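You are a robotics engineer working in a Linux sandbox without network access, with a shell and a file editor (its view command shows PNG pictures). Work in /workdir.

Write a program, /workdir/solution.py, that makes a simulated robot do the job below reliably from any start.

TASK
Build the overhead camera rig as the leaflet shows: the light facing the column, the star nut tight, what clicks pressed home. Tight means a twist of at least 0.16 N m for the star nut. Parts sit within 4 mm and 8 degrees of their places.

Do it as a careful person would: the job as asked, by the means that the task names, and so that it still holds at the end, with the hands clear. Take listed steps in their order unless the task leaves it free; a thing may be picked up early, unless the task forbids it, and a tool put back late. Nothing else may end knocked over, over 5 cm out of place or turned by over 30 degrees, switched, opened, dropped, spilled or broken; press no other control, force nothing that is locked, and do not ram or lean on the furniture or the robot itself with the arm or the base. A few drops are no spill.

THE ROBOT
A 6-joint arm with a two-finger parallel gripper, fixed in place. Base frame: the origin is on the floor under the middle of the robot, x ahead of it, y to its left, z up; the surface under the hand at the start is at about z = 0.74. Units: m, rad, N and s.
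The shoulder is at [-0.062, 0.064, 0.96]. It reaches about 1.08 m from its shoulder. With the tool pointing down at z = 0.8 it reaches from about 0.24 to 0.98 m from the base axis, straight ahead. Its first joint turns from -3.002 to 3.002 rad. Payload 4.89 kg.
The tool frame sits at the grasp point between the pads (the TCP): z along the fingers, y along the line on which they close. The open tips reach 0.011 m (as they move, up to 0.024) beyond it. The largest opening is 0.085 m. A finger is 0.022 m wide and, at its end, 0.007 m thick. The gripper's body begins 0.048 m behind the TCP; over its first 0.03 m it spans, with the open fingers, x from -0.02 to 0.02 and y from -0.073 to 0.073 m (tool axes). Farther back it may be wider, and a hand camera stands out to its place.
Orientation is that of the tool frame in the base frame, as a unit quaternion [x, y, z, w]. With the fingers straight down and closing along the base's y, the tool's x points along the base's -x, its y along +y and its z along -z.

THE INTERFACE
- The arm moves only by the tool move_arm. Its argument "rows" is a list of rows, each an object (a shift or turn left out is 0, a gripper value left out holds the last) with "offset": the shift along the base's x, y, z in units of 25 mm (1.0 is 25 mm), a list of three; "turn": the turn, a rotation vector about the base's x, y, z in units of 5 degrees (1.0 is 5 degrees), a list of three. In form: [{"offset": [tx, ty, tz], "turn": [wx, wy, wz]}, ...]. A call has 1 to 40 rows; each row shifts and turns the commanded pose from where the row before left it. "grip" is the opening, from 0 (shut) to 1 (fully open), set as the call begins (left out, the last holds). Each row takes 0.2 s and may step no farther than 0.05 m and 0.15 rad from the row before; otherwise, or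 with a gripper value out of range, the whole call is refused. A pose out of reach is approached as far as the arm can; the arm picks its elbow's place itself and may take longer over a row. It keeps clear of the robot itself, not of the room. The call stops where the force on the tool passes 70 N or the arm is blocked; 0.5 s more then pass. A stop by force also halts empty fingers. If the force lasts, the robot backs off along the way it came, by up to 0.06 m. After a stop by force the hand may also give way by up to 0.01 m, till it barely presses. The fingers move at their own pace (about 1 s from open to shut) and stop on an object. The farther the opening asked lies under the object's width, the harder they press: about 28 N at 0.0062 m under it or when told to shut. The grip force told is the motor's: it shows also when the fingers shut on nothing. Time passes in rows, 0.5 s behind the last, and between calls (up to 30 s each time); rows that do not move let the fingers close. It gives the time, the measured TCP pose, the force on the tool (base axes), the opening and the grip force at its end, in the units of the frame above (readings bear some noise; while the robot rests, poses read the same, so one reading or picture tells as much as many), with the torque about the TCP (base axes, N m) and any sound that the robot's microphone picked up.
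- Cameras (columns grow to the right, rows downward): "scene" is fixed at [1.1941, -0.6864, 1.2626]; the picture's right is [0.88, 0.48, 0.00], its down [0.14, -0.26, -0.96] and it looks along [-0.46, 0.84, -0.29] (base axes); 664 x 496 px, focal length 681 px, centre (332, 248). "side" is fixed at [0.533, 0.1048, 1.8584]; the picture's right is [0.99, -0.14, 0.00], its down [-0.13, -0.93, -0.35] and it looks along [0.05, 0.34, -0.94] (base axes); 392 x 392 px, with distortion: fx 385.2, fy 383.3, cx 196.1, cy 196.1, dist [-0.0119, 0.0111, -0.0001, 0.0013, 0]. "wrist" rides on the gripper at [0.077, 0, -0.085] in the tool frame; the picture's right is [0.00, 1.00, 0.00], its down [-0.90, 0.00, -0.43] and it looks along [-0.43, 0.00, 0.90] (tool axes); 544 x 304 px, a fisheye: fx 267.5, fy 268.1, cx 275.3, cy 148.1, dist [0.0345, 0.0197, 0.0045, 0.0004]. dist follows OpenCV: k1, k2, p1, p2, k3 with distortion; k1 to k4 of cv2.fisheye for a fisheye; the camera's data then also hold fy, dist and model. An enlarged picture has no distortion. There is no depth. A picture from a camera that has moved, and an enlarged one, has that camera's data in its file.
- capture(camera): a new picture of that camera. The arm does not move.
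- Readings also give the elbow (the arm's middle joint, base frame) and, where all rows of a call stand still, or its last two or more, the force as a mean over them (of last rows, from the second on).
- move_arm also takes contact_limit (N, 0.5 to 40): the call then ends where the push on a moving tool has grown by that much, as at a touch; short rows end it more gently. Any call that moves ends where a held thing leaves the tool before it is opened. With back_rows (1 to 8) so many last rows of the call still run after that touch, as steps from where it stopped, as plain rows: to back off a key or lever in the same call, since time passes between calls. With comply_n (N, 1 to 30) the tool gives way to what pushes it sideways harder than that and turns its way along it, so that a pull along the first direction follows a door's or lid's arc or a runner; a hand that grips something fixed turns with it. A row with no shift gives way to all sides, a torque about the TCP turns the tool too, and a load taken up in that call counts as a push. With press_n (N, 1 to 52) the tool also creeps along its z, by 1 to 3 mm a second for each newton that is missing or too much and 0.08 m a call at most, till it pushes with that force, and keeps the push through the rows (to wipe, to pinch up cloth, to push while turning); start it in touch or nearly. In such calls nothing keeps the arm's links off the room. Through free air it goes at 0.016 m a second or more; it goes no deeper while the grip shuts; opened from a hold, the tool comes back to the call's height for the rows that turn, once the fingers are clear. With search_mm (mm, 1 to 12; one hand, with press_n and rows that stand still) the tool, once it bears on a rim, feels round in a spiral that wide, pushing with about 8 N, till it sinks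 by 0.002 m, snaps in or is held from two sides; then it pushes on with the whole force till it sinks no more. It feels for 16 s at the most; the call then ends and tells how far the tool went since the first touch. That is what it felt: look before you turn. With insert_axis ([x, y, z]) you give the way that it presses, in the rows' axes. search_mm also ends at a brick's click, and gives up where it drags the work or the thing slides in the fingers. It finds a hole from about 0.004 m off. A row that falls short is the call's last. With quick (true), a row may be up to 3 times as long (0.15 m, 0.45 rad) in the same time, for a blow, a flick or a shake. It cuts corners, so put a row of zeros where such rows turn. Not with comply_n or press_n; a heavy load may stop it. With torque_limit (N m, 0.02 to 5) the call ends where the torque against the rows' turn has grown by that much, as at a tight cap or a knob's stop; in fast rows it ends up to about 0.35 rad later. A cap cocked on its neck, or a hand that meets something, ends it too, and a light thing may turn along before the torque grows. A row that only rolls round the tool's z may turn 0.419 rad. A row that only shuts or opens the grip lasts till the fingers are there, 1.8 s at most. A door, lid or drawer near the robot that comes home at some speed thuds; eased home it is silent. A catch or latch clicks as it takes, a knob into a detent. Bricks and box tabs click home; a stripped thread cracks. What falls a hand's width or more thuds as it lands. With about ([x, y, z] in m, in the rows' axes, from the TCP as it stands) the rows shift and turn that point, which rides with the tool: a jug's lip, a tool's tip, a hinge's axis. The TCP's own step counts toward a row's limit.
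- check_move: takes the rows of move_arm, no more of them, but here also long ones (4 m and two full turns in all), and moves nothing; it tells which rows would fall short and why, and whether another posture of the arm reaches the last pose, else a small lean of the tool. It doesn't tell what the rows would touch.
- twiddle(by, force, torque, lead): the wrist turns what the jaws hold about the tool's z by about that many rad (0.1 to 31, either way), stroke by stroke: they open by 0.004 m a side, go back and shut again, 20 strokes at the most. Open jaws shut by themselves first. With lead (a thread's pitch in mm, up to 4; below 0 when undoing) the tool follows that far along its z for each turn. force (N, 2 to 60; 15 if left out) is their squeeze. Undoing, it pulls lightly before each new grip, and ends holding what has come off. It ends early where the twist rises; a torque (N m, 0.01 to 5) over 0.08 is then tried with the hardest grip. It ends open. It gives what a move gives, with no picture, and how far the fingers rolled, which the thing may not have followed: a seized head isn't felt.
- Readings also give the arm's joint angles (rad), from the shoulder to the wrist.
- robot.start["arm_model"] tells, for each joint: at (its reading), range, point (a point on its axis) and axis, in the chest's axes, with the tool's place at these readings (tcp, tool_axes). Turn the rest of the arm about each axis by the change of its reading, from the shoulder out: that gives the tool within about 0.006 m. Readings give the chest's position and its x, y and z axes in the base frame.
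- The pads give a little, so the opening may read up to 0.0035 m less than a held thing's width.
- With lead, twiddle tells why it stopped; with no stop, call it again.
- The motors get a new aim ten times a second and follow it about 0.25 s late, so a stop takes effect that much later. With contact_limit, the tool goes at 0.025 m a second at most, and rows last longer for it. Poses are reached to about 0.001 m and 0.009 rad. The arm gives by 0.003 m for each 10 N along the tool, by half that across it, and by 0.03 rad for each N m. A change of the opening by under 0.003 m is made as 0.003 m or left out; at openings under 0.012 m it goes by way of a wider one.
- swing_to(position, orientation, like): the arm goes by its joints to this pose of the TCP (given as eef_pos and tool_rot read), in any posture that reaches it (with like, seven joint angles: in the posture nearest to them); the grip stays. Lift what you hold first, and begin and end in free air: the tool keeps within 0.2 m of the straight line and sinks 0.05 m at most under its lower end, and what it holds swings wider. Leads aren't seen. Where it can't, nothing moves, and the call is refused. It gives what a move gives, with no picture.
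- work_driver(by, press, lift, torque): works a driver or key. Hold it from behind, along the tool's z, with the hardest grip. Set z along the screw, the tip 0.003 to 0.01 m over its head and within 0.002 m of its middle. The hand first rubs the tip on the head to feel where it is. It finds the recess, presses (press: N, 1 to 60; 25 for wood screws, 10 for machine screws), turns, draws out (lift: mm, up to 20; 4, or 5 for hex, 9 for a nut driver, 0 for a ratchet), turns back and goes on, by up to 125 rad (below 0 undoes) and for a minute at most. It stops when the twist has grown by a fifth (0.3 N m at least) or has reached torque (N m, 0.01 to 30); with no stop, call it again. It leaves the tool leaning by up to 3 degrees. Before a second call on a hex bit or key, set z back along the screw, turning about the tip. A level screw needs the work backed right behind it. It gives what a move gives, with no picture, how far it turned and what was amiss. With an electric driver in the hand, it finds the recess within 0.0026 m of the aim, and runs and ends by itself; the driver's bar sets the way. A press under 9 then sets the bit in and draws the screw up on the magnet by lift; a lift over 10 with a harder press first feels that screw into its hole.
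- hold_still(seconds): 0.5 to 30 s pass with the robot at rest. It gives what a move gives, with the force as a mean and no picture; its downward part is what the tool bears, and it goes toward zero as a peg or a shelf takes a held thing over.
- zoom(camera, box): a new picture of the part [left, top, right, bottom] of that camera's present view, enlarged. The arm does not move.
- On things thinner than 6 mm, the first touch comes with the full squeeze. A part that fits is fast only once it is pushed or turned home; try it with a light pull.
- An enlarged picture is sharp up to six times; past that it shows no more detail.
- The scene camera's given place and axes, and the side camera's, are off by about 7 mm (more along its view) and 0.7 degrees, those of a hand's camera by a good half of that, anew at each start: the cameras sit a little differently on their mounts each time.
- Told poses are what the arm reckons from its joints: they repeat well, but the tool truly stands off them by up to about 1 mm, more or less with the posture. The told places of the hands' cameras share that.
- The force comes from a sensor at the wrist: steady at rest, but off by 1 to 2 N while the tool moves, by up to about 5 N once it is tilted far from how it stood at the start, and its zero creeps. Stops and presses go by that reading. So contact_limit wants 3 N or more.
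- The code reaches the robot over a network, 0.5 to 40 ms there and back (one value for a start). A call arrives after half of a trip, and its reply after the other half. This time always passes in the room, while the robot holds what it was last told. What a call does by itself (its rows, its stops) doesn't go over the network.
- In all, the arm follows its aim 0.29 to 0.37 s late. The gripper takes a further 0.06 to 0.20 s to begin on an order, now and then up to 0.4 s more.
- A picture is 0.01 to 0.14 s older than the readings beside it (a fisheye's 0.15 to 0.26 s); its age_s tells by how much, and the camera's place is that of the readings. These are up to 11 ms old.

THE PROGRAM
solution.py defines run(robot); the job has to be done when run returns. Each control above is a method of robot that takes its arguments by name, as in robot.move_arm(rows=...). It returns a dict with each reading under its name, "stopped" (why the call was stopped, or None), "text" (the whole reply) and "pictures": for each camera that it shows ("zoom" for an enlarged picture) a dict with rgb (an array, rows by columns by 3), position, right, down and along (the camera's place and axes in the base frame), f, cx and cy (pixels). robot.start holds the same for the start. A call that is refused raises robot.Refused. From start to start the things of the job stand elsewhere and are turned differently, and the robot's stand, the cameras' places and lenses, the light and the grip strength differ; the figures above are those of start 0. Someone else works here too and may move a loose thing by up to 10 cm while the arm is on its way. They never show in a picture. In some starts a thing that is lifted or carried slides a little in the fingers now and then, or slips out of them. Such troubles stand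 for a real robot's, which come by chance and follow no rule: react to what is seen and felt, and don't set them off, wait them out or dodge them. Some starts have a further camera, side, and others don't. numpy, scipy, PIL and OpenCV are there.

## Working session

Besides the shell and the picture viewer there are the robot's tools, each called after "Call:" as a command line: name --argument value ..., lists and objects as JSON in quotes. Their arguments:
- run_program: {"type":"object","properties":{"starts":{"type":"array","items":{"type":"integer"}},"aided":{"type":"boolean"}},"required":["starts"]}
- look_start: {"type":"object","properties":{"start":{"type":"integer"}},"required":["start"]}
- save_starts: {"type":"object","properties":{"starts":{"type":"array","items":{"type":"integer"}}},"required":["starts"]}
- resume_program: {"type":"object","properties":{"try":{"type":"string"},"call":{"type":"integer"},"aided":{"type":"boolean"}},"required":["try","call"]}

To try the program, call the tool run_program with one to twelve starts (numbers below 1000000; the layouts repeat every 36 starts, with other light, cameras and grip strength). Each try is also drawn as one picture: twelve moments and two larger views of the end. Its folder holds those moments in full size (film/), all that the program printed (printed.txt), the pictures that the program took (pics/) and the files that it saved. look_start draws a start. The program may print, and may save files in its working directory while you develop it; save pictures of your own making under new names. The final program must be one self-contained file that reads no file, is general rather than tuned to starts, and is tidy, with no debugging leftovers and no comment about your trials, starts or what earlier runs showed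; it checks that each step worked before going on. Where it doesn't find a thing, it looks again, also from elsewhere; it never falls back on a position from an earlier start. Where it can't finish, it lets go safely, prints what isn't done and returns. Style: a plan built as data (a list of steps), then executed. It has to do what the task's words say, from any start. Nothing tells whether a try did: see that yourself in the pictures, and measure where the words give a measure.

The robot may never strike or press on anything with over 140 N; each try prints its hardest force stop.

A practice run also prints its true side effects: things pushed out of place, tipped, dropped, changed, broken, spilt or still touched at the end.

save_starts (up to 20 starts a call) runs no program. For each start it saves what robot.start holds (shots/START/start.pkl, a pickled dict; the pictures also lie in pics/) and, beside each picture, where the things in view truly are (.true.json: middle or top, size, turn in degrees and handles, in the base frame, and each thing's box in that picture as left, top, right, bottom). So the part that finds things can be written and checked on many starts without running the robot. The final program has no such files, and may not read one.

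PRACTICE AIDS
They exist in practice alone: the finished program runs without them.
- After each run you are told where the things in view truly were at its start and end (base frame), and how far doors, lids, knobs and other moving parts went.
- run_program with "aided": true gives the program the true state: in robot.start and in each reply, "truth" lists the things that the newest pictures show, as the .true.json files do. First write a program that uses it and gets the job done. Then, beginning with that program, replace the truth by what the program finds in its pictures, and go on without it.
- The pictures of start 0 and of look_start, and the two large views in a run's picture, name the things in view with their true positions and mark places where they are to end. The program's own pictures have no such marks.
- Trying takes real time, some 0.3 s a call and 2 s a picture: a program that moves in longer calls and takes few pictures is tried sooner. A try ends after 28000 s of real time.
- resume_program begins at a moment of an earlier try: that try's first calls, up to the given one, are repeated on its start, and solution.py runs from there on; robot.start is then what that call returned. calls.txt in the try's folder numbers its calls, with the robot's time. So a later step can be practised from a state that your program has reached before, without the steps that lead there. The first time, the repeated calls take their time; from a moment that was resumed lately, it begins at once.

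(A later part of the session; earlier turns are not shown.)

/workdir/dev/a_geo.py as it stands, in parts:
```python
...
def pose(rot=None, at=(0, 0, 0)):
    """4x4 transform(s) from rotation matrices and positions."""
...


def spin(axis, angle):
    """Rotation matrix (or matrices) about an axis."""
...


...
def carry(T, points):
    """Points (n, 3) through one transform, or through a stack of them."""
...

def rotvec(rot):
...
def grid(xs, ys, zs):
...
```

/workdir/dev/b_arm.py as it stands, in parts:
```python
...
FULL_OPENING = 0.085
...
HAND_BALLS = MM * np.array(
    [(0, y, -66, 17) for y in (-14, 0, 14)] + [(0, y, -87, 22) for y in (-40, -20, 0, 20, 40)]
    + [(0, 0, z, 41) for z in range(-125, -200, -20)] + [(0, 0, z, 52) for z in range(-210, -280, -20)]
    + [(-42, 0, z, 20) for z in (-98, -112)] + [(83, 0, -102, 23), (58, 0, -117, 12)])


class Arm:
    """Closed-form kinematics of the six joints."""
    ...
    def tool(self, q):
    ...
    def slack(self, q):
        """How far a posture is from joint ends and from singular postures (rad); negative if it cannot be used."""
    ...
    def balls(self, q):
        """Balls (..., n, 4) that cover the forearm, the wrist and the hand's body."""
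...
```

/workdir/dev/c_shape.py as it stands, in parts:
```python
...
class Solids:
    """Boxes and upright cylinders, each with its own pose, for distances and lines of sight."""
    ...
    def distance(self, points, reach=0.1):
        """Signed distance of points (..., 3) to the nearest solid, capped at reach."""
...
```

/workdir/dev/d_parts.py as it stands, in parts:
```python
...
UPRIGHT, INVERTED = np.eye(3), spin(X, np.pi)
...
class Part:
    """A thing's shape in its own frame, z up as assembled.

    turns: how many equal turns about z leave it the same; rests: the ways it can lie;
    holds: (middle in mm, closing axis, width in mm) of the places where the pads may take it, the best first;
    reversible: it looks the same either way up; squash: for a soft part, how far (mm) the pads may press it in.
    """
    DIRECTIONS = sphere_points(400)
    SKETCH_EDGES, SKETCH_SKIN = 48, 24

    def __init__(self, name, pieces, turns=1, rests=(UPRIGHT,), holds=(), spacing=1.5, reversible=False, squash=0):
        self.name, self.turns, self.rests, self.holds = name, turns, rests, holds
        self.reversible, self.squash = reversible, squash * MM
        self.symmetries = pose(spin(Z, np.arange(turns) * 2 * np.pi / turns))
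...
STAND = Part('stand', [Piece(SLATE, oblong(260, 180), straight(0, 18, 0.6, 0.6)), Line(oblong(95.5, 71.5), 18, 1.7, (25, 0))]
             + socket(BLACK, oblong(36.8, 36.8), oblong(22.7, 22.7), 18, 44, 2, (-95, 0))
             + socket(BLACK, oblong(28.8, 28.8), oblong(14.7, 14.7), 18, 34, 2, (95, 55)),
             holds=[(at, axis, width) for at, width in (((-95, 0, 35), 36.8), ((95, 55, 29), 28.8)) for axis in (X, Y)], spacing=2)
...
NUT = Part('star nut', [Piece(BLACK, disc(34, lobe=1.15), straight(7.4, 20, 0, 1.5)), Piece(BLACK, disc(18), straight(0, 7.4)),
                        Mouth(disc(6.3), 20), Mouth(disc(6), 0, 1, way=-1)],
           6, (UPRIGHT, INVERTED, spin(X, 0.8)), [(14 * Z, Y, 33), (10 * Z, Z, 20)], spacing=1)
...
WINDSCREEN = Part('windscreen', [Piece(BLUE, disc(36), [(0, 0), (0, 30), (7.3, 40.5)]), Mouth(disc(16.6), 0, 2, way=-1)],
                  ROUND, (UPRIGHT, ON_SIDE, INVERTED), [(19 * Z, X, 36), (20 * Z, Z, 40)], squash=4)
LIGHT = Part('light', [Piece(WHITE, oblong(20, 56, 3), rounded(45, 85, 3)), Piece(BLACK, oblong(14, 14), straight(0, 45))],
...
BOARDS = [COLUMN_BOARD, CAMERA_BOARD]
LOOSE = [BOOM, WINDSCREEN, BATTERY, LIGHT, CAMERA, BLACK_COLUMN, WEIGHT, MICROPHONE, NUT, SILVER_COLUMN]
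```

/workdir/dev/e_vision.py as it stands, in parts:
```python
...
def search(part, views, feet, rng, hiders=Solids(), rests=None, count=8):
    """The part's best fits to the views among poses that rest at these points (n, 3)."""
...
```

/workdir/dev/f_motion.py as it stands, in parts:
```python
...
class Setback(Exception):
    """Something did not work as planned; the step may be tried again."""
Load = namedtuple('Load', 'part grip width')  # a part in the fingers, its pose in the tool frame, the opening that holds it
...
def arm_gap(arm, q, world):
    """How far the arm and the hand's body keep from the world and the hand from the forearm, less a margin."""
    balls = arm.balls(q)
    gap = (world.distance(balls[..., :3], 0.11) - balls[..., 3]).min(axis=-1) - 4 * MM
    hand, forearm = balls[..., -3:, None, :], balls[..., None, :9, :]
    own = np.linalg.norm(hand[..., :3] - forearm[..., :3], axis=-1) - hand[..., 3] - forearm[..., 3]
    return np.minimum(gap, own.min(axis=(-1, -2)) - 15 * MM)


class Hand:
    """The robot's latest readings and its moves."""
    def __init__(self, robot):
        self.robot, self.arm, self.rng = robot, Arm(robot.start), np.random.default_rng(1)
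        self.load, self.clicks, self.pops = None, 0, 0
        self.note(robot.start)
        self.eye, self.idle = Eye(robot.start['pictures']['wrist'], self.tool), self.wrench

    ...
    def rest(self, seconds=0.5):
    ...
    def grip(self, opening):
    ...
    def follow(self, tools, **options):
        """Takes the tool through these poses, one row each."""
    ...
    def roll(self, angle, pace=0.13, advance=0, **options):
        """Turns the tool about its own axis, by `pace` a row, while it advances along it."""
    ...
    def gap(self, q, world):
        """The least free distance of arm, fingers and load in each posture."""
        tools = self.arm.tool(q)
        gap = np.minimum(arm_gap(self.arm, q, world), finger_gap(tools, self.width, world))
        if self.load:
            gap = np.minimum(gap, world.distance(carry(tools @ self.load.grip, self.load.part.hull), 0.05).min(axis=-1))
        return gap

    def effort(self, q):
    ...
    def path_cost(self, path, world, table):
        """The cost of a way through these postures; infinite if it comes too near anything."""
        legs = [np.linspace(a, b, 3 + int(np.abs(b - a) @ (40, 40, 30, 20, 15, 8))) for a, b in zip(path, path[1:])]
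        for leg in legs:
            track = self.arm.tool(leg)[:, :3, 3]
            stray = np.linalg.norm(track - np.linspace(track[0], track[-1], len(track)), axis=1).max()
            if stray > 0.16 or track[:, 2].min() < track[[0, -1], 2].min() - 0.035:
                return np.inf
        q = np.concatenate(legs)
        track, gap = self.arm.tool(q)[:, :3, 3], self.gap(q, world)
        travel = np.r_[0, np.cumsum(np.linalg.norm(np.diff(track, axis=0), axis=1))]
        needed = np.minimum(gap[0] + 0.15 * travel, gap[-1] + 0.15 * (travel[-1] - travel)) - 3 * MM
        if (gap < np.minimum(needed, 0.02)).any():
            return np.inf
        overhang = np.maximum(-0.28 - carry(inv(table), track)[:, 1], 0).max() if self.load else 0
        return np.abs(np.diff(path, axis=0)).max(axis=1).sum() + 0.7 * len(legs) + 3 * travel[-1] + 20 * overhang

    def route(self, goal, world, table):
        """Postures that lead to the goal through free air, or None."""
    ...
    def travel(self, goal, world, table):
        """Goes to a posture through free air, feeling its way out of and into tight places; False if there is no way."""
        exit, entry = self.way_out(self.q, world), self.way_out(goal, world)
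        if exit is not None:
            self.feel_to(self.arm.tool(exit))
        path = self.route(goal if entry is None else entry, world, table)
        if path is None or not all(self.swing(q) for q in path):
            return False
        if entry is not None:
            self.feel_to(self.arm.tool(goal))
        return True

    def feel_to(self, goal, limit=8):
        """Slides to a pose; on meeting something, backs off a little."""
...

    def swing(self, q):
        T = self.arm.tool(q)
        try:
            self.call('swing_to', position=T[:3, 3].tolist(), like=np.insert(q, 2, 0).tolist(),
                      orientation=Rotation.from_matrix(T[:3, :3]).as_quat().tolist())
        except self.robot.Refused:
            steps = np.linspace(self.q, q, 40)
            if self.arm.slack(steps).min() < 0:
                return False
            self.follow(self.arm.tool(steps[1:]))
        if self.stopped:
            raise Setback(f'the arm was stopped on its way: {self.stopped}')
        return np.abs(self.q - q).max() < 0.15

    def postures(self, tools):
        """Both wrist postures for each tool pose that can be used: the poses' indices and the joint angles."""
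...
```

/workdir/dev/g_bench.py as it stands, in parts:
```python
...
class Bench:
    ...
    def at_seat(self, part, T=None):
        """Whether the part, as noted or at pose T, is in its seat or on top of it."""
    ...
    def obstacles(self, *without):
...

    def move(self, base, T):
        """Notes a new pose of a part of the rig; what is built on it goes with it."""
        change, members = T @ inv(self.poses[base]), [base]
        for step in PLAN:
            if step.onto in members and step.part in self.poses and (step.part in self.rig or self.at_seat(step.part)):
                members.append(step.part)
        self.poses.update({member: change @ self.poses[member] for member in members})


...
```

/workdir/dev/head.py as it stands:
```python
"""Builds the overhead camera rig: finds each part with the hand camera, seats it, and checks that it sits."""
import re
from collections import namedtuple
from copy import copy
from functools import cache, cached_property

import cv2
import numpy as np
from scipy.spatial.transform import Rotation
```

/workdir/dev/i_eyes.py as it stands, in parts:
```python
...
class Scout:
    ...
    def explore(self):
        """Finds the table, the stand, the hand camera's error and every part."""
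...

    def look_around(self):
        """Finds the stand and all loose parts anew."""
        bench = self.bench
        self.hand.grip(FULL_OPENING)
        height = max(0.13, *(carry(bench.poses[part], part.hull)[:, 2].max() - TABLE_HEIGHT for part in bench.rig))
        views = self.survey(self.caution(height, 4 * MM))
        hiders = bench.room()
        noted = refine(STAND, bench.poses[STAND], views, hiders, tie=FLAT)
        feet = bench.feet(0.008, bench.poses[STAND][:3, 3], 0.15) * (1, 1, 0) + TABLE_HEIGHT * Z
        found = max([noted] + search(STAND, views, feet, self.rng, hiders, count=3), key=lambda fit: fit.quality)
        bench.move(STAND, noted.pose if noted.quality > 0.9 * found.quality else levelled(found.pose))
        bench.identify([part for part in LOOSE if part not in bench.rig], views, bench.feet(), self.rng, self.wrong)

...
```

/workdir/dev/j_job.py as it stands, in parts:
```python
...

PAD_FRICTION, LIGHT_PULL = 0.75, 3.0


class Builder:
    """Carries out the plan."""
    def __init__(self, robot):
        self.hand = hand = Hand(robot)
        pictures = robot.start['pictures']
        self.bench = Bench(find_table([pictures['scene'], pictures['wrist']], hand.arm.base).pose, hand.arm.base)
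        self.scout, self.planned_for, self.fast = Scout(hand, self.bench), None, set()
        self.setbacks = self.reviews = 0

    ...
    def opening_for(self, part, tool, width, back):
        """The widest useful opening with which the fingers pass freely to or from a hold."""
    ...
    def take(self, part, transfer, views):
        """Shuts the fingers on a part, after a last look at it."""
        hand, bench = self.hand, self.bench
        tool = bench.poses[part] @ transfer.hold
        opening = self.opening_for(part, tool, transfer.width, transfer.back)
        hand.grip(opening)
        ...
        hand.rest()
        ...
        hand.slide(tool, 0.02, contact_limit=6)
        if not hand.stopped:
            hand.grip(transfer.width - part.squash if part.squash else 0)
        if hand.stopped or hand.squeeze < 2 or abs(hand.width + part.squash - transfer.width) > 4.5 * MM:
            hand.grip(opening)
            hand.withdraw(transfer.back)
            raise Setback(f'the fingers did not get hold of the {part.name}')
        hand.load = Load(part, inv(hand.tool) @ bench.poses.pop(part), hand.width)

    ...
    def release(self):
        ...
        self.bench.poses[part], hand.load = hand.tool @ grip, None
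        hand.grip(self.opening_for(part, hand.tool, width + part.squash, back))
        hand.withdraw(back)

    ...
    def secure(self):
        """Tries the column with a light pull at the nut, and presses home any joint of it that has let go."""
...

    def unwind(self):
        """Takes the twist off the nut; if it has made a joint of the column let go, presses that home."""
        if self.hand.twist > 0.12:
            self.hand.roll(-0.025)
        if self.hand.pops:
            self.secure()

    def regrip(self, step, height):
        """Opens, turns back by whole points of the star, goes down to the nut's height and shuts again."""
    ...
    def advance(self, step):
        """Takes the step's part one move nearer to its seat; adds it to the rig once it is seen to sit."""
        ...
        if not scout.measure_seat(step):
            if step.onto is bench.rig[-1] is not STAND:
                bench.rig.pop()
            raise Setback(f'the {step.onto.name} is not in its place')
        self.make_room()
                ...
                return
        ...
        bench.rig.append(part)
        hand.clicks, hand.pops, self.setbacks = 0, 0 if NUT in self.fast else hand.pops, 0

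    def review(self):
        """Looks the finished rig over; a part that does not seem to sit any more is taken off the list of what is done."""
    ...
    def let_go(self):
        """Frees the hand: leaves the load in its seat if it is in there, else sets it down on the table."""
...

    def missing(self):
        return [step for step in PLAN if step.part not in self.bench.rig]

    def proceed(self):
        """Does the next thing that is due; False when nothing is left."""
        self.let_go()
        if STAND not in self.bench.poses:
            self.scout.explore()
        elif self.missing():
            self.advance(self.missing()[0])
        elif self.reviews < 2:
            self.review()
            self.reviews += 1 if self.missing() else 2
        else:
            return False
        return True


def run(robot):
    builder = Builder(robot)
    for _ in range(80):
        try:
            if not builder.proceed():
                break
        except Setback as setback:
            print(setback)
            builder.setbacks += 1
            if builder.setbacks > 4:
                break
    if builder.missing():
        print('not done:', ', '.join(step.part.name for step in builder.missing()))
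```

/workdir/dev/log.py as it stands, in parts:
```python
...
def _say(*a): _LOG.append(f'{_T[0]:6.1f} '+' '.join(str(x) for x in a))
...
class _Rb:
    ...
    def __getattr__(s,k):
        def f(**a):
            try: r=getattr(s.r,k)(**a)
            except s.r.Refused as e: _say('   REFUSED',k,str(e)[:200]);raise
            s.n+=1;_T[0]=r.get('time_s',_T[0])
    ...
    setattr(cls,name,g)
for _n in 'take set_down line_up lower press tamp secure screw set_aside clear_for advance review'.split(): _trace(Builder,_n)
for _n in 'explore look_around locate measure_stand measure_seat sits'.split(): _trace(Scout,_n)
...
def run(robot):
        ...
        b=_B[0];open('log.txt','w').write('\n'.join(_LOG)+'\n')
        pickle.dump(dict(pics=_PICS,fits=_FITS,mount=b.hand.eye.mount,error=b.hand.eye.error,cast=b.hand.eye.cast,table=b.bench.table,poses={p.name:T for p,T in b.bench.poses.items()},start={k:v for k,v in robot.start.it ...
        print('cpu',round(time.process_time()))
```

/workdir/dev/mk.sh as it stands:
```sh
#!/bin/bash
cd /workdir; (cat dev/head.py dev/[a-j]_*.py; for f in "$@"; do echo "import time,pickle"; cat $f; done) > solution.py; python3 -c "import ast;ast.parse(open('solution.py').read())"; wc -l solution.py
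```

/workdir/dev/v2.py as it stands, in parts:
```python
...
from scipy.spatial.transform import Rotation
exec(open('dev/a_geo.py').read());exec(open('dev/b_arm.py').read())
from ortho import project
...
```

```bash
cd /workdir && cat runs/025_start0/x.txt | cut -c1-170
```

```text
grip [865.3 117.9 780.4] q5=2.772 F[ 0.5 -0.08 0.75] M[0.04 0.06 0.02] w=0.0347 stopped in row 1: the held thing left the tool; the commanded pose is  34 1.2
rest [865.4 117.9 780.5] q5=2.772 F[ 0.47 -0.05 0.47] M[0.03 0.05 0.03] w=0.0347  34 0.7
grip [865.3 117.9 780.7] q5=2.772 F[ 0.46 -0.04 0.75] M[0.  0.06 0.02] w=0.034 stopped in row 1: the held thing left the tool; the commanded pose is  32 3.7
rest [865.3 117.9 780.7] q5=2.772 F[ 0.48 -0.01 0.57] M[0.  0.05 0.02] w=0.0331  32 2.3
grip [865.3 117.9 781. ] q5=2.772 F[ 0.49 -0.06 0.82] M[0.03 0.07 0.02] w=0.0331 stopped in row 1: the held thing left the tool; the commanded pose is  29 9.8
rest [865.3 117.8 781.2] q5=2.772 F[ 0.41 -0.14 0.8 ] M[0.04 0.04 0.02] w=0.0313  29 4.3
grip [865.3 117.8 781.4] q5=2.772 F[ 0.49 -0.06 0.82] M[0.03 0.04 0.02] w=0.0288  26 9.8
rest [865.3 117.8 781.4] q5=2.772 F[ 0.41 -0.04 0.55] M[0.04 0.05 0.03] w=0.0288  26 9.6
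grip [865.3 117.8 781.6] q5=2.772 F[ 0.43 -0.08 0.72] M[0.  0.02 0.03] w=0.0271  23 15.2
rest [865.3 117.8 781.6] q5=2.772 F[ 0.48 -0.09 0.72] M[0.01 0.04 0.03] w=0.0271  23 15.0
grip [865.3 117.8 781.7] q5=2.772 F[ 0.49 -0.11 0.85] M[0.01 0.04 0.02] w=0.026  20 23.5
rest [865.3 117.8 781.7] q5=2.772 F[ 0.46 -0.11 0.9 ] M[0.04 0.05 0.02] w=0.026  20 23.2
grip [865.3 117.8 781.7] q5=2.772 F[ 0.47 -0.11 0.92] M[0.04 0.04 0.02] w=0.026  16 23.2
rest [865.3 117.8 781.7] q5=2.772 F[ 0.45 -0.08 0.94] M[0.02 0.01 0.02] w=0.026  16 23.2
grip [865.3 117.8 781.7] q5=2.772 F[ 0.45 -0.09 0.95] M[0.02 0.02 0.02] w=0.026  10 23.4
rest [865.3 117.8 781.7] q5=2.772 F[ 0.45 -0.07 0.93] M[0.03 0.05 0.02] w=0.026  10 23.7
grip [865.3 117.8 781.7] q5=2.772 F[ 0.42 -0.06 0.93] M[0.01 0.03 0.02] w=0.026  0 23.5
rest [865.3 117.8 781.7] q5=2.772 F[ 0.44 -0.06 0.92] M[0.03 0.05 0.02] w=0.026  0 23.4
grip [865.3 117.8 781.1] q5=2.772 F[ 0.54 -0.17 0.79] M[0.06 0.05 0.04] w=0.0499 
```

```bash
cd /workdir && cat dev/head.py dev/[a-f]_*.py > solution.py; cat >> solution.py <<'E'

import pickle
def run(robot):
    h=Hand(robot);rng=np.random.default_rng(0);out=[]
    for flip,q0 in ((1,[0.0,0.3,1.5,2.5,1.2,0]),(1,[0.0,0.3,2.1,3.6,1.0,0]),(-1,[0.0,0.3,1.5,1.0,-1.2,0]),(-1,[0.0,0.3,1.5,3.4,-1.0,0])):
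        for q in np.linspace(h.q,q0,5)[1:]:
            if abs(q[4])<0.2: q[4]=0.3*flip
            try: h.swing(q)
            except Setback as e: print(e)
        print(h.q.round(2))
        for i in range(70):
            g=h.q.copy();g[3:]=rng.uniform(h.arm.low[3:]+.05,h.arm.high[3:]-.05);g[4]=flip*rng.uniform(0.3,2.85)
            steps=np.linspace(h.q,g,41)[1:];tools=h.arm.tool(steps)
            before=np.concatenate([h.tool[None],tools[:-1]])
            shifts,turns=(tools-before)[:,:3,3],rotvec(tools[:,:3,:3]@before[:,:3,:3].transpose(0,2,1))
            try:
                r=robot.check_move(rows=[{'offset':(s/0.025).tolist(),'turn':(np.degrees(t)/5).tolist()} for s,t in zip(shifts,turns)])
                out.append((steps,r['text'],r.get('stopped'),list(r)))
            except robot.Refused as e: out.append((steps,'REF '+str(e),None,[]))
    pickle.dump((out,h.arm.low,h.arm.high,{k:v for k,v in robot.start.items() if k!='pictures'}),open('cm.pkl','wb'))
E
```

```text
(no output)
```

Call:
run_program --starts '[0]'

```text
start 0: the program ran to its end; ended at 31 s after 296 calls; force stops 0; side effects: none; picture: runs/026_start0/film.png
truly, at the start (base frame, m): slate stand middle [0.654, 0.507, 0.762], turned -53.0 degrees; red boom middle [0.347, 0.618, 0.775], turned -45.0 degrees; counterweight middle [0.413, 0.858, 0.759], turned -167.0 degrees; small camera middle [0.902, 0.201, 0.779], turned -141.0 degrees; black column middle [0.425, 0.766, 0.806], turned -45.0 degrees; silver column middle [0.496, 0.695, 0.798], turned -45.0 degrees; star nut middle [0.395, 0.73, 0.758], turned 91.0 degrees; battery pack middle [0.75, 0.294, 0.759], turned 9.0 degrees; microphone middle [0.696, 0.269, 0.754], turned 138.0 degrees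; foam windscreen middle [0.863, 0.117, 0.768], turned -106.0 degrees; video light middle [0.752, 0.136, 0.75], turned -108.0 degrees; column board middle [0.404, 0.674, 0.748], turned -45.0 degrees; gas cartridge middle [-0.042, 0.759, 0.774], turned -45.0 degrees; cartridge rest middle [-0.04, 0.762, 0.748], turned -45.0 degrees
truly, at the end (base frame, m): slate stand middle [0.654, 0.507, 0.762], turned -53.0 degrees; red boom middle [0.347, 0.618, 0.775], turned -45.0 degrees; counterweight middle [0.413, 0.858, 0.759], turned -167.0 degrees; small camera middle [0.902, 0.201, 0.779], turned -141.0 degrees; black column middle [0.425, 0.766, 0.806], turned -45.0 degrees; silver column middle [0.496, 0.695, 0.798], turned -45.0 degrees; star nut middle [0.395, 0.73, 0.758], turned 91.0 degrees; battery pack middle [0.75, 0.294, 0.759], turned 9.0 degrees; microphone middle [0.696, 0.269, 0.754], turned 138.0 degrees; foam windscreen middle [0.863, 0.117, 0.768], turned -106.0 degrees; video light middle [0.752, 0.136, 0.75], turned -108.0 degrees
[ 0.   0.3  1.5  2.5  1.2 -0. ]
[0.  0.3 2.1 3.6 1.  0. ]
[ 0.   0.3  1.5  1.  -1.2  0. ]
[-0.    0.3   1.51  3.4  -1.   -0.  ]
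```

```bash
cd /workdir && cat > dev/q.py <<'E'
import pickle,re,sys
sys.path.insert(0,'/workdir')
from solution import *
np.set_printoptions(precision=2,suppress=True,linewidth=200)
out,low,high,start=pickle.load(open('runs/026_start0/cm.pkl','rb'))
print(low,high)
from collections import Counter
print(Counter(re.sub(r'[\d.]+','#',o[1])[:150] for o in out).most_common(6))
print(out[0][3])
arm=Arm(start)
n=0
for steps,t,st,k in out:
    m=re.search(r'row (\d+): ([^;]*);',t)
    if m and n<45:
        q=steps[int(m.group(1))-1];b=arm.balls(q)
        hand,fa=b[17:,None],b[None,:9]
        own=np.linalg.norm(hand[...,:3]-fa[...,:3],axis=-1)-hand[...,3]-fa[...,3]
        print(q[2:],m.group(2)[:30],round(own.min()*1e3),own.min(axis=1).argmin(),round(own[-3:].min()*1e3));n+=1
E
python3 dev/q.py
```

```text
[-2.97 -1.66  0.03 -1.15 -2.97 -3.05] [2.97 1.95 2.86 4.76 2.97 3.05]
[('every row is in reach', 248), ("would fall short: row #, #, #, #, #, #, #, #, #, # (row #: the arm would meet the robot's body; short by # m and # rad; another posture of the arm rea", 2), ("would fall short: row #, # (row #: the arm would meet the robot's body; short by # m and # rad; no clear posture reaches the last pose from here; it d", 2), ("would fall short: row # (row #: the arm would meet the robot's body; short by # m and # rad; no clear posture reaches the last pose from here; it does", 2), ("would fall short: row #, #, #, #, # (row #: the arm would meet the robot's body; short by # m and # rad; no clear posture reaches the last pose from h", 2), ("would fall short: row #, # (row #: the arm would meet the robot's body; short by # m and # rad; another posture of the arm reaches the last pose)", 2)]
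['stopped', 'text', 'every row is in reach', 'pictures']
[ 1.5  -0.16  1.78  0.79] the arm would meet the robot's 4 3 51
[ 1.5   0.68  2.66 -1.76] the arm would meet the robot's 9 7 38
[1.5  1.02 2.66 0.78] the arm would meet the robot's 7 3 45
[1.5  1.34 2.64 1.24] the arm would meet the robot's 9 3 39
[1.5  0.01 2.53 2.18] the arm would meet the robot's -12 3 -3
[1.5  0.04 2.28 2.02] the arm would meet the robot's 1 3 10
[1.5  0.04 2.28 2.11] the arm would meet the robot's 3 16 7
[ 1.5  -0.31  1.7   0.5 ] the arm would meet the robot's 3 3 52
[ 1.5  -0.25  1.98 -1.19] the arm would meet the robot's -39 18 -39
[ 1.5  -0.62  1.73  2.51] the arm would meet the robot's -7 7 9
[1.5  3.63 2.63 0.93] the arm would meet the robot's 8 3 49
[1.5  0.34 2.44 1.49] the arm would meet the robot's 10 3 38
[2.1  0.01 2.26 1.  ] the arm would meet the robot's -13 3 28
[ 2.1  -0.22  1.78  1.07] the arm would meet the robot's 5 3 33
[ 2.1  -0.36  1.84 -0.5 ] the arm would meet the robot's -21 18 -21
[ 2.1   0.01  2.38 -1.48] the arm would meet the robot's -16 7 14
[ 1.5   3.47 -1.69 -0.51] the arm would meet the robot's 3 7 51
[ 1.5   3.18 -2.21 -0.92] the arm would meet the robot's -13 7 28
[ 1.5   3.08 -2.26  1.64] the arm would meet the robot's -6 3 28
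[ 1.5   3.18 -1.94  2.19] the arm would meet the robot's 0 3 56
[ 1.5   3.28 -1.88 -1.19] the arm would meet the robot's 0 7 34
[ 1.5   3.12 -2.   -1.14] the arm would meet the robot's 2 7 47
[ 1.5   3.19 -2.16 -2.07] the arm would meet the robot's -2 16 1
[ 1.5   3.4  -1.82 -1.23] the arm would meet the robot's 2 7 20
[ 1.5   3.31 -1.88 -1.47] the arm would meet the robot's 5 7 19
[ 1.5   3.15 -2.13  1.3 ] the arm would meet the robot's -4 18 -4
[ 1.51  3.81 -1.69  0.19] the arm would meet the robot's -8 7 42
[ 1.51  3.06 -2.38  1.04] the arm would meet the robot's -18 18 -18
[ 1.51  3.2  -2.01 -1.81] the arm would meet the robot's 8 7 13
[ 1.51  3.71 -1.92 -1.41] the arm would meet the robot's -29 16 -22
[ 1.51  3.31 -1.77 -0.9 ] the arm would meet the robot's 7 7 47
[ 1.51  3.55 -1.79 -2.5 ] the arm would meet the robot's -4 16 0
```

```bash
cd /workdir && python3 - <<'E'
import re
def sub(f,a,b):
    s=open(f).read(); assert s.count(a)==1,(f,a,s.count(a)); open(f,'w').write(s.replace(a,b))
sub('dev/g_bench.py',"change, members = T @ inv(self.poses[base]), [base]","change, members = T @ np.linalg.inv(self.poses[base]), [base]")
sub('dev/b_arm.py','''    + [(0, 0, z, 41) for z in range(-125, -200, -20)] + [(0, 0, z, 52) for z in range(-210, -280, -20)]
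    + [(-42, 0, z, 20) for z in (-98, -112)] + [(83, 0, -102, 23), (58, 0, -117, 12)])''',
'''    + [(0, 0, z, 41) for z in range(-125, -200, -20)] + [(0, 0, z, 52) for z in range(-210, -280, -20)]
    + [(-42, 0, z, 20) for z in (-98, -112)] + [(83, 0, -102, 23), (58, 0, -117, 12)])
FOREARM_BALLS, OUTER_BALLS = slice(9), [20, 24, 25, 27, 33, 34, 35]  # among the arm's balls; the latter may fold onto the former''')
sub('dev/f_motion.py',"hand, forearm = balls[..., -3:, None, :], balls[..., None, :9, :]","hand, forearm = balls[..., OUTER_BALLS, None, :], balls[..., None, FOREARM_BALLS, :]")
sub('dev/f_motion.py',"own.min(axis=(-1, -2)) - 15 * MM)","own.min(axis=(-1, -2)) - 16 * MM)")
sub('dev/f_motion.py','''            gap = np.minimum(gap, world.distance(carry(tools @ self.load.grip, self.load.part.hull), 0.05).min(axis=-1))
''','''            hull, forearm = carry(tools @ self.load.grip, self.load.part.hull), self.arm.balls(q)[..., None, FOREARM_BALLS, :]
            own = np.linalg.norm(hull[..., ::8, None, :] - forearm[..., :3], axis=-1) - forearm[..., 3]
            gap = np.minimum(gap, np.minimum(world.distance(hull, 0.05).min(axis=-1), own.min(axis=(-1, -2))))
''')
sub('dev/f_motion.py','''        legs = [np.linspace(a, b, 3 + int(np.abs(b - a) @ (40, 40, 30, 20, 15, 8))) for a, b in zip(path, path[1:])]
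        for leg in legs:
''','''        legs = [np.linspace(a, b, 3 + int(np.abs(b - a) @ (40, 40, 30, 20, 15, 8))) for a, b in zip(path, path[1:])]
        for leg in legs:
            if any(np.abs(leg[[0, -1]] - ends).max() < 0.2 for ends in self.refused):
                return np.inf
''')
sub('dev/f_motion.py',"self.load, self.clicks, self.pops = None, 0, 0","self.load, self.clicks, self.pops, self.refused = None, 0, 0, []")
sub('dev/f_motion.py','''        path = self.route(goal if entry is None else entry, world, table)
        if path is None or not all(self.swing(q) for q in path):
            return False
        if entry is not None:
            self.feel_to(self.arm.tool(goal))
        return True
''','''        for _ in range(6):
            path = self.route(goal if entry is None else entry, world, table)
            if path is None:
                break
            if all(self.swing(q) for q in path):
                if entry is not None:
                    self.feel_to(self.arm.tool(goal))
                return True
        return False
''')
sub('dev/f_motion.py','''            steps = np.linspace(self.q, q, 40)
            if self.arm.slack(steps).min() < 0:
                return False
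            self.follow(self.arm.tool(steps[1:]))
''','''            self.refused.append([self.q, q])
            return False
''')
sub('dev/f_motion.py','''    def swing(self, q):
''','''    def swing(self, q):
        """Goes to a posture by the joints; False if the robot will not, or ends elsewhere."""
''')
sub('dev/d_parts.py',"squash=4)","squash=10)")
sub('dev/d_parts.py',"squash: for a soft part, how far (mm) the pads may press it in.","squash: for a soft part, how far (mm) the pads press it in.")
sub('dev/j_job.py','''        if not hand.stopped:
            hand.grip(transfer.width - part.squash if part.squash else 0)
        if hand.stopped or hand.squeeze < 2 or abs(hand.width + part.squash - transfer.width) > 4.5 * MM:
''','''        if not hand.stopped:
            hand.grip(0)
        if hand.squeeze < 5 or abs(hand.width + part.squash - transfer.width) > 4.5 * MM + part.squash / 3:
''')
sub('dev/j_job.py',"bench.poses.pop(part), hand.width)","bench.poses.pop(part), hand.width + part.squash)")
sub('dev/j_job.py',"self.opening_for(part, hand.tool, width + part.squash, back)","self.opening_for(part, hand.tool, width, back)")
sub('dev/j_job.py','''    def unwind(self):
        """Takes the twist off the nut; if it has made a joint of the column let go, presses that home."""
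        if self.hand.twist > 0.12:
            self.hand.roll(-0.025)
        if self.hand.pops:
            self.secure()
''','''    def unwind(self):
        """Takes the twist off the nut; if it has made a joint of the column let go, squares that up and presses it home."""
        if self.hand.twist > 0.12:
            self.hand.roll(-0.025)
        if self.hand.pops:
            self.hand.roll(-PLAY, 0.012)
            self.secure()
''')
sub('dev/j_job.py',"PAD_FRICTION, LIGHT_PULL = 0.75, 3.0","PAD_FRICTION, LIGHT_PULL = 0.75, 3.0\nPLAY = np.radians(3.2)  # how far the nut drags the boom round, through the play of the joints")
# stand back
sub('dev/i_eyes.py','''    def look_around(self):
        """Finds the stand and all loose parts anew."""
        bench = self.bench
        self.hand.grip(FULL_OPENING)
''','''    def stand_back(self):
        """Takes the hand well above the table's front edge."""
        hand, table, world = self.hand, self.bench.table, self.bench.obstacles()
        spots = carry(table, grid(np.linspace(-0.4, 0.4, 9), [-0.3], [0.36]))
        _, q = hand.postures(pose(spin(Z, np.arange(8) * np.pi / 4)[:, None] @ INVERTED, spots).reshape(-1, 4, 4))
        q = q[hand.gap(q, world) > 0.03]
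        if not any(hand.travel(goal, world, table) for goal in q[np.argsort(hand.effort(q))][:12:2]):
            raise Setback('there is no free way back')

    def look_around(self):
        """Finds the stand and all loose parts anew."""
        bench = self.bench
        self.stand_back()
        self.hand.grip(FULL_OPENING)
''')
s=open('dev/j_job.py').read()
i=s.index('    def missing(self):')
s=s[:i]+'''    def missing(self):
        return [step for step in PLAN if step.part not in self.bench.rig]

    def proceed(self):
        """Does the next thing that is due; False when nothing is left."""
        self.let_go()
        if STAND not in self.bench.poses:
            self.scout.explore()
        elif self.setbacks >= self.surveyed + 3:
            self.surveyed = self.setbacks
            self.scout.look_around()
        elif self.missing():
            self.advance(self.missing()[0])
        elif self.reviews < 3:
            self.review()
            self.reviews += 1 if self.missing() else 3
        else:
            return False
        return True

    def leave(self):
        """Frees the hand and takes it clear of the work; False while it is not."""
        self.let_go()
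        if STAND in self.bench.poses:
            self.scout.stand_back()
        return False

    def persist(self, action, rounds, patience):
        """Repeats an action as long as it has more to do, and tries it again after a setback."""
        for _ in range(rounds):
            try:
                if not action():
                    return
            except Setback as setback:
                print(setback)
                self.setbacks += 1
                if self.setbacks > patience:
                    return


def run(robot):
    builder = Builder(robot)
    builder.persist(builder.proceed, rounds=120, patience=10)
    builder.persist(builder.leave, rounds=6, patience=20)
    if builder.missing():
        print('not done:', ', '.join(step.part.name for step in builder.missing()))
'''
s=s.replace("self.setbacks = self.reviews = 0","self.setbacks = self.surveyed = self.reviews = 0")
s=s.replace('''        hand.clicks, hand.pops, self.setbacks = 0, 0 if NUT in self.fast else hand.pops, 0
''','''        hand.clicks, hand.pops = 0, 0 if NUT in self.fast else hand.pops
        self.setbacks = self.surveyed = 0
''')
s=s.replace('''            if step.onto is bench.rig[-1] is not STAND:
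                bench.rig.pop()
''','''            if step.onto is not STAND:
                bench.rig = [member for member in bench.rig if member not in bench.built_on(step.onto)]
''')
open('dev/j_job.py','w').write(s)
sub('dev/g_bench.py','''    def move(self, base, T):
        """Notes a new pose of a part of the rig; what is built on it goes with it."""
        change, members = T @ np.linalg.inv(self.poses[base]), [base]
        for step in PLAN:
            if step.onto in members and step.part in self.poses and (step.part in self.rig or self.at_seat(step.part)):
                members.append(step.part)
        self.poses.update({member: change @ self.poses[member] for member in members})
''','''    def built_on(self, base):
        """A part of the rig and all that it bears."""
        members = [base]
        for step in PLAN:
            if step.onto in members and step.part in self.poses and (step.part in self.rig or self.at_seat(step.part)):
                members.append(step.part)
        return members

    def move(self, base, T):
        """Notes a new pose of a part of the rig; what is built on it goes with it."""
        change = T @ np.linalg.inv(self.poses[base])
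        self.poses.update({member: change @ self.poses[member] for member in self.built_on(base)})
''')
# logger: states
s=open('dev/log.py').read()
s=s.replace("except s.r.Refused as e: _say('   REFUSED',k,str(e)[:200]);raise","except s.r.Refused as e: _say('   REFUSED',k,str(e)[:200],_B[0].hand.q,np.delete(a.get('like',[0]*7),2));raise")
s=s.replace("def run(robot):\n    import traceback\n    _R.append(_Rb(robot))\n",'''_STATES=[];_STATE=None
_PARTS={p.name:p for p in LOOSE+BOARDS+[STAND]}
_pr=Builder.proceed
def _proceed(b):
    h=b.hand;st=b.__dict__.get('_restore',1) and _STATE
    if st:
        b._restore=0;P=_PARTS;b.bench.table=st['table'];b.bench.poses={P[k]:T for k,T in st['poses'].items()};b.bench.rig=[P[k] for k in st['rig']];b.fast={P[k] for k in st['fast']}
        b.planned_for=st['planned'];h.load=st['load'] and Load(P[st['load'][0]],*st['load'][1:]);h.clicks,h.pops=st['clicks'];h.eye.mount,h.eye.error,h.eye.cast=st['eye'];h.rest();h.idle=st['idle'];h.rng.bit_generator.state=st['rng'];_R[0].n=st['call']+1
    _STATES.append(dict(call=_R[0].n,t=_T[0],table=b.bench.table,poses={p.name:T for p,T in b.bench.poses.items()},rig=[p.name for p in b.bench.rig],fast=[p.name for p in b.fast],planned=b.planned_for,
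        load=h.load and (h.load.part.name,*h.load[1:]),clicks=(h.clicks,h.pops),eye=(h.eye.mount,h.eye.error,h.eye.cast),idle=h.idle,rng=h.rng.bit_generator.state,q=h.q,width=h.width,
        start={**_R[0].start,'pictures':{k:{**p,'rgb':p['rgb'].shape} for k,p in _R[0].start['pictures'].items()}}))
    _say('= state',len(_STATES)-1,'call',_R[0].n)
    return _pr(b)
Builder.proceed=_proceed
def run(robot):
    import traceback
    _R.append(_Rb(robot))
    if _STATE:
        s=_STATE['start'];_R[0].start={**s,'pictures':{k:{**p,'rgb':np.full(p['rgb'],128,np.uint8)} for k,p in s['pictures'].items()}}
''')
s=s.replace("pickle.dump(dict(pics=_PICS,","pickle.dump(dict(states=_STATES,pics=_PICS,")
s=s.replace("start={k:v for k,v in robot.start.items() if k!='pictures'}","start={k:v for k,v in _R[0].start.items() if k!='pictures'}")
s=s.replace("for _n in 'take set_down","for _n in 'leave take set_down")
open('dev/log.py','w').write(s)
open('dev/rs.py','w').write('''import sys,pickle,subprocess
d=pickle.load(open(sys.argv[1]+'/log.pkl','rb'))['states'][int(sys.argv[2])]
subprocess.run(['dev/mk.sh','dev/log.py']+sys.argv[3:])
open('solution.py','a').write(f"\\n_STATE=pickle.loads({pickle.dumps(d)!r})\\n")
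print('call',d['call'],d['rig'])
''')
E
cat > dev/q.py <<'E'
import pickle,re,sys
sys.path.insert(0,'/workdir')
from solution import *
np.set_printoptions(precision=2,suppress=True,linewidth=200)
out,low,high,start=pickle.load(open('runs/026_start0/cm.pkl','rb'))
arm=Arm(start);print(len(arm.balls(np.zeros(6))),HAND_BALLS[np.array(OUTER_BALLS)-17]*1e3)
bad=[];ok=[]
for steps,t,st,k in out:
    m=re.search(r'row (\d+): ([^;]*);',t)
    g=arm_gap(arm,steps,Solids())
    if m: bad.append(g[int(m.group(1))-1])
    else: ok.append(g.min())
print(np.sort(bad)[-8:]*1e3,np.sort(ok)[:20]*1e3)
E
dev/mk.sh && python3 dev/q.py
```

```text
2082 solution.py
37 [[   0.  -40.  -87.   22.]
 [   0.   40.  -87.   22.]
 [   0.    0. -125.   41.]
 [   0.    0. -165.   41.]
 [ -42.    0.  -98.   20.]
 [ -42.    0. -112.   20.]
 [  83.    0. -102.   23.]]
[-10.77  -9.47  -9.01  -8.1   -7.63  -7.17  -7.03  -5.56] [-76.6  -73.24 -54.92 -52.72 -50.69 -44.23 -33.56 -31.43 -30.29 -29.67 -27.31 -26.94 -26.77 -24.3  -23.98 -23.69 -22.69 -21.01 -20.21 -17.78]
```

```bash
cd /workdir && dev/mk.sh dev/log.py
```

```text
2192 solution.py
```

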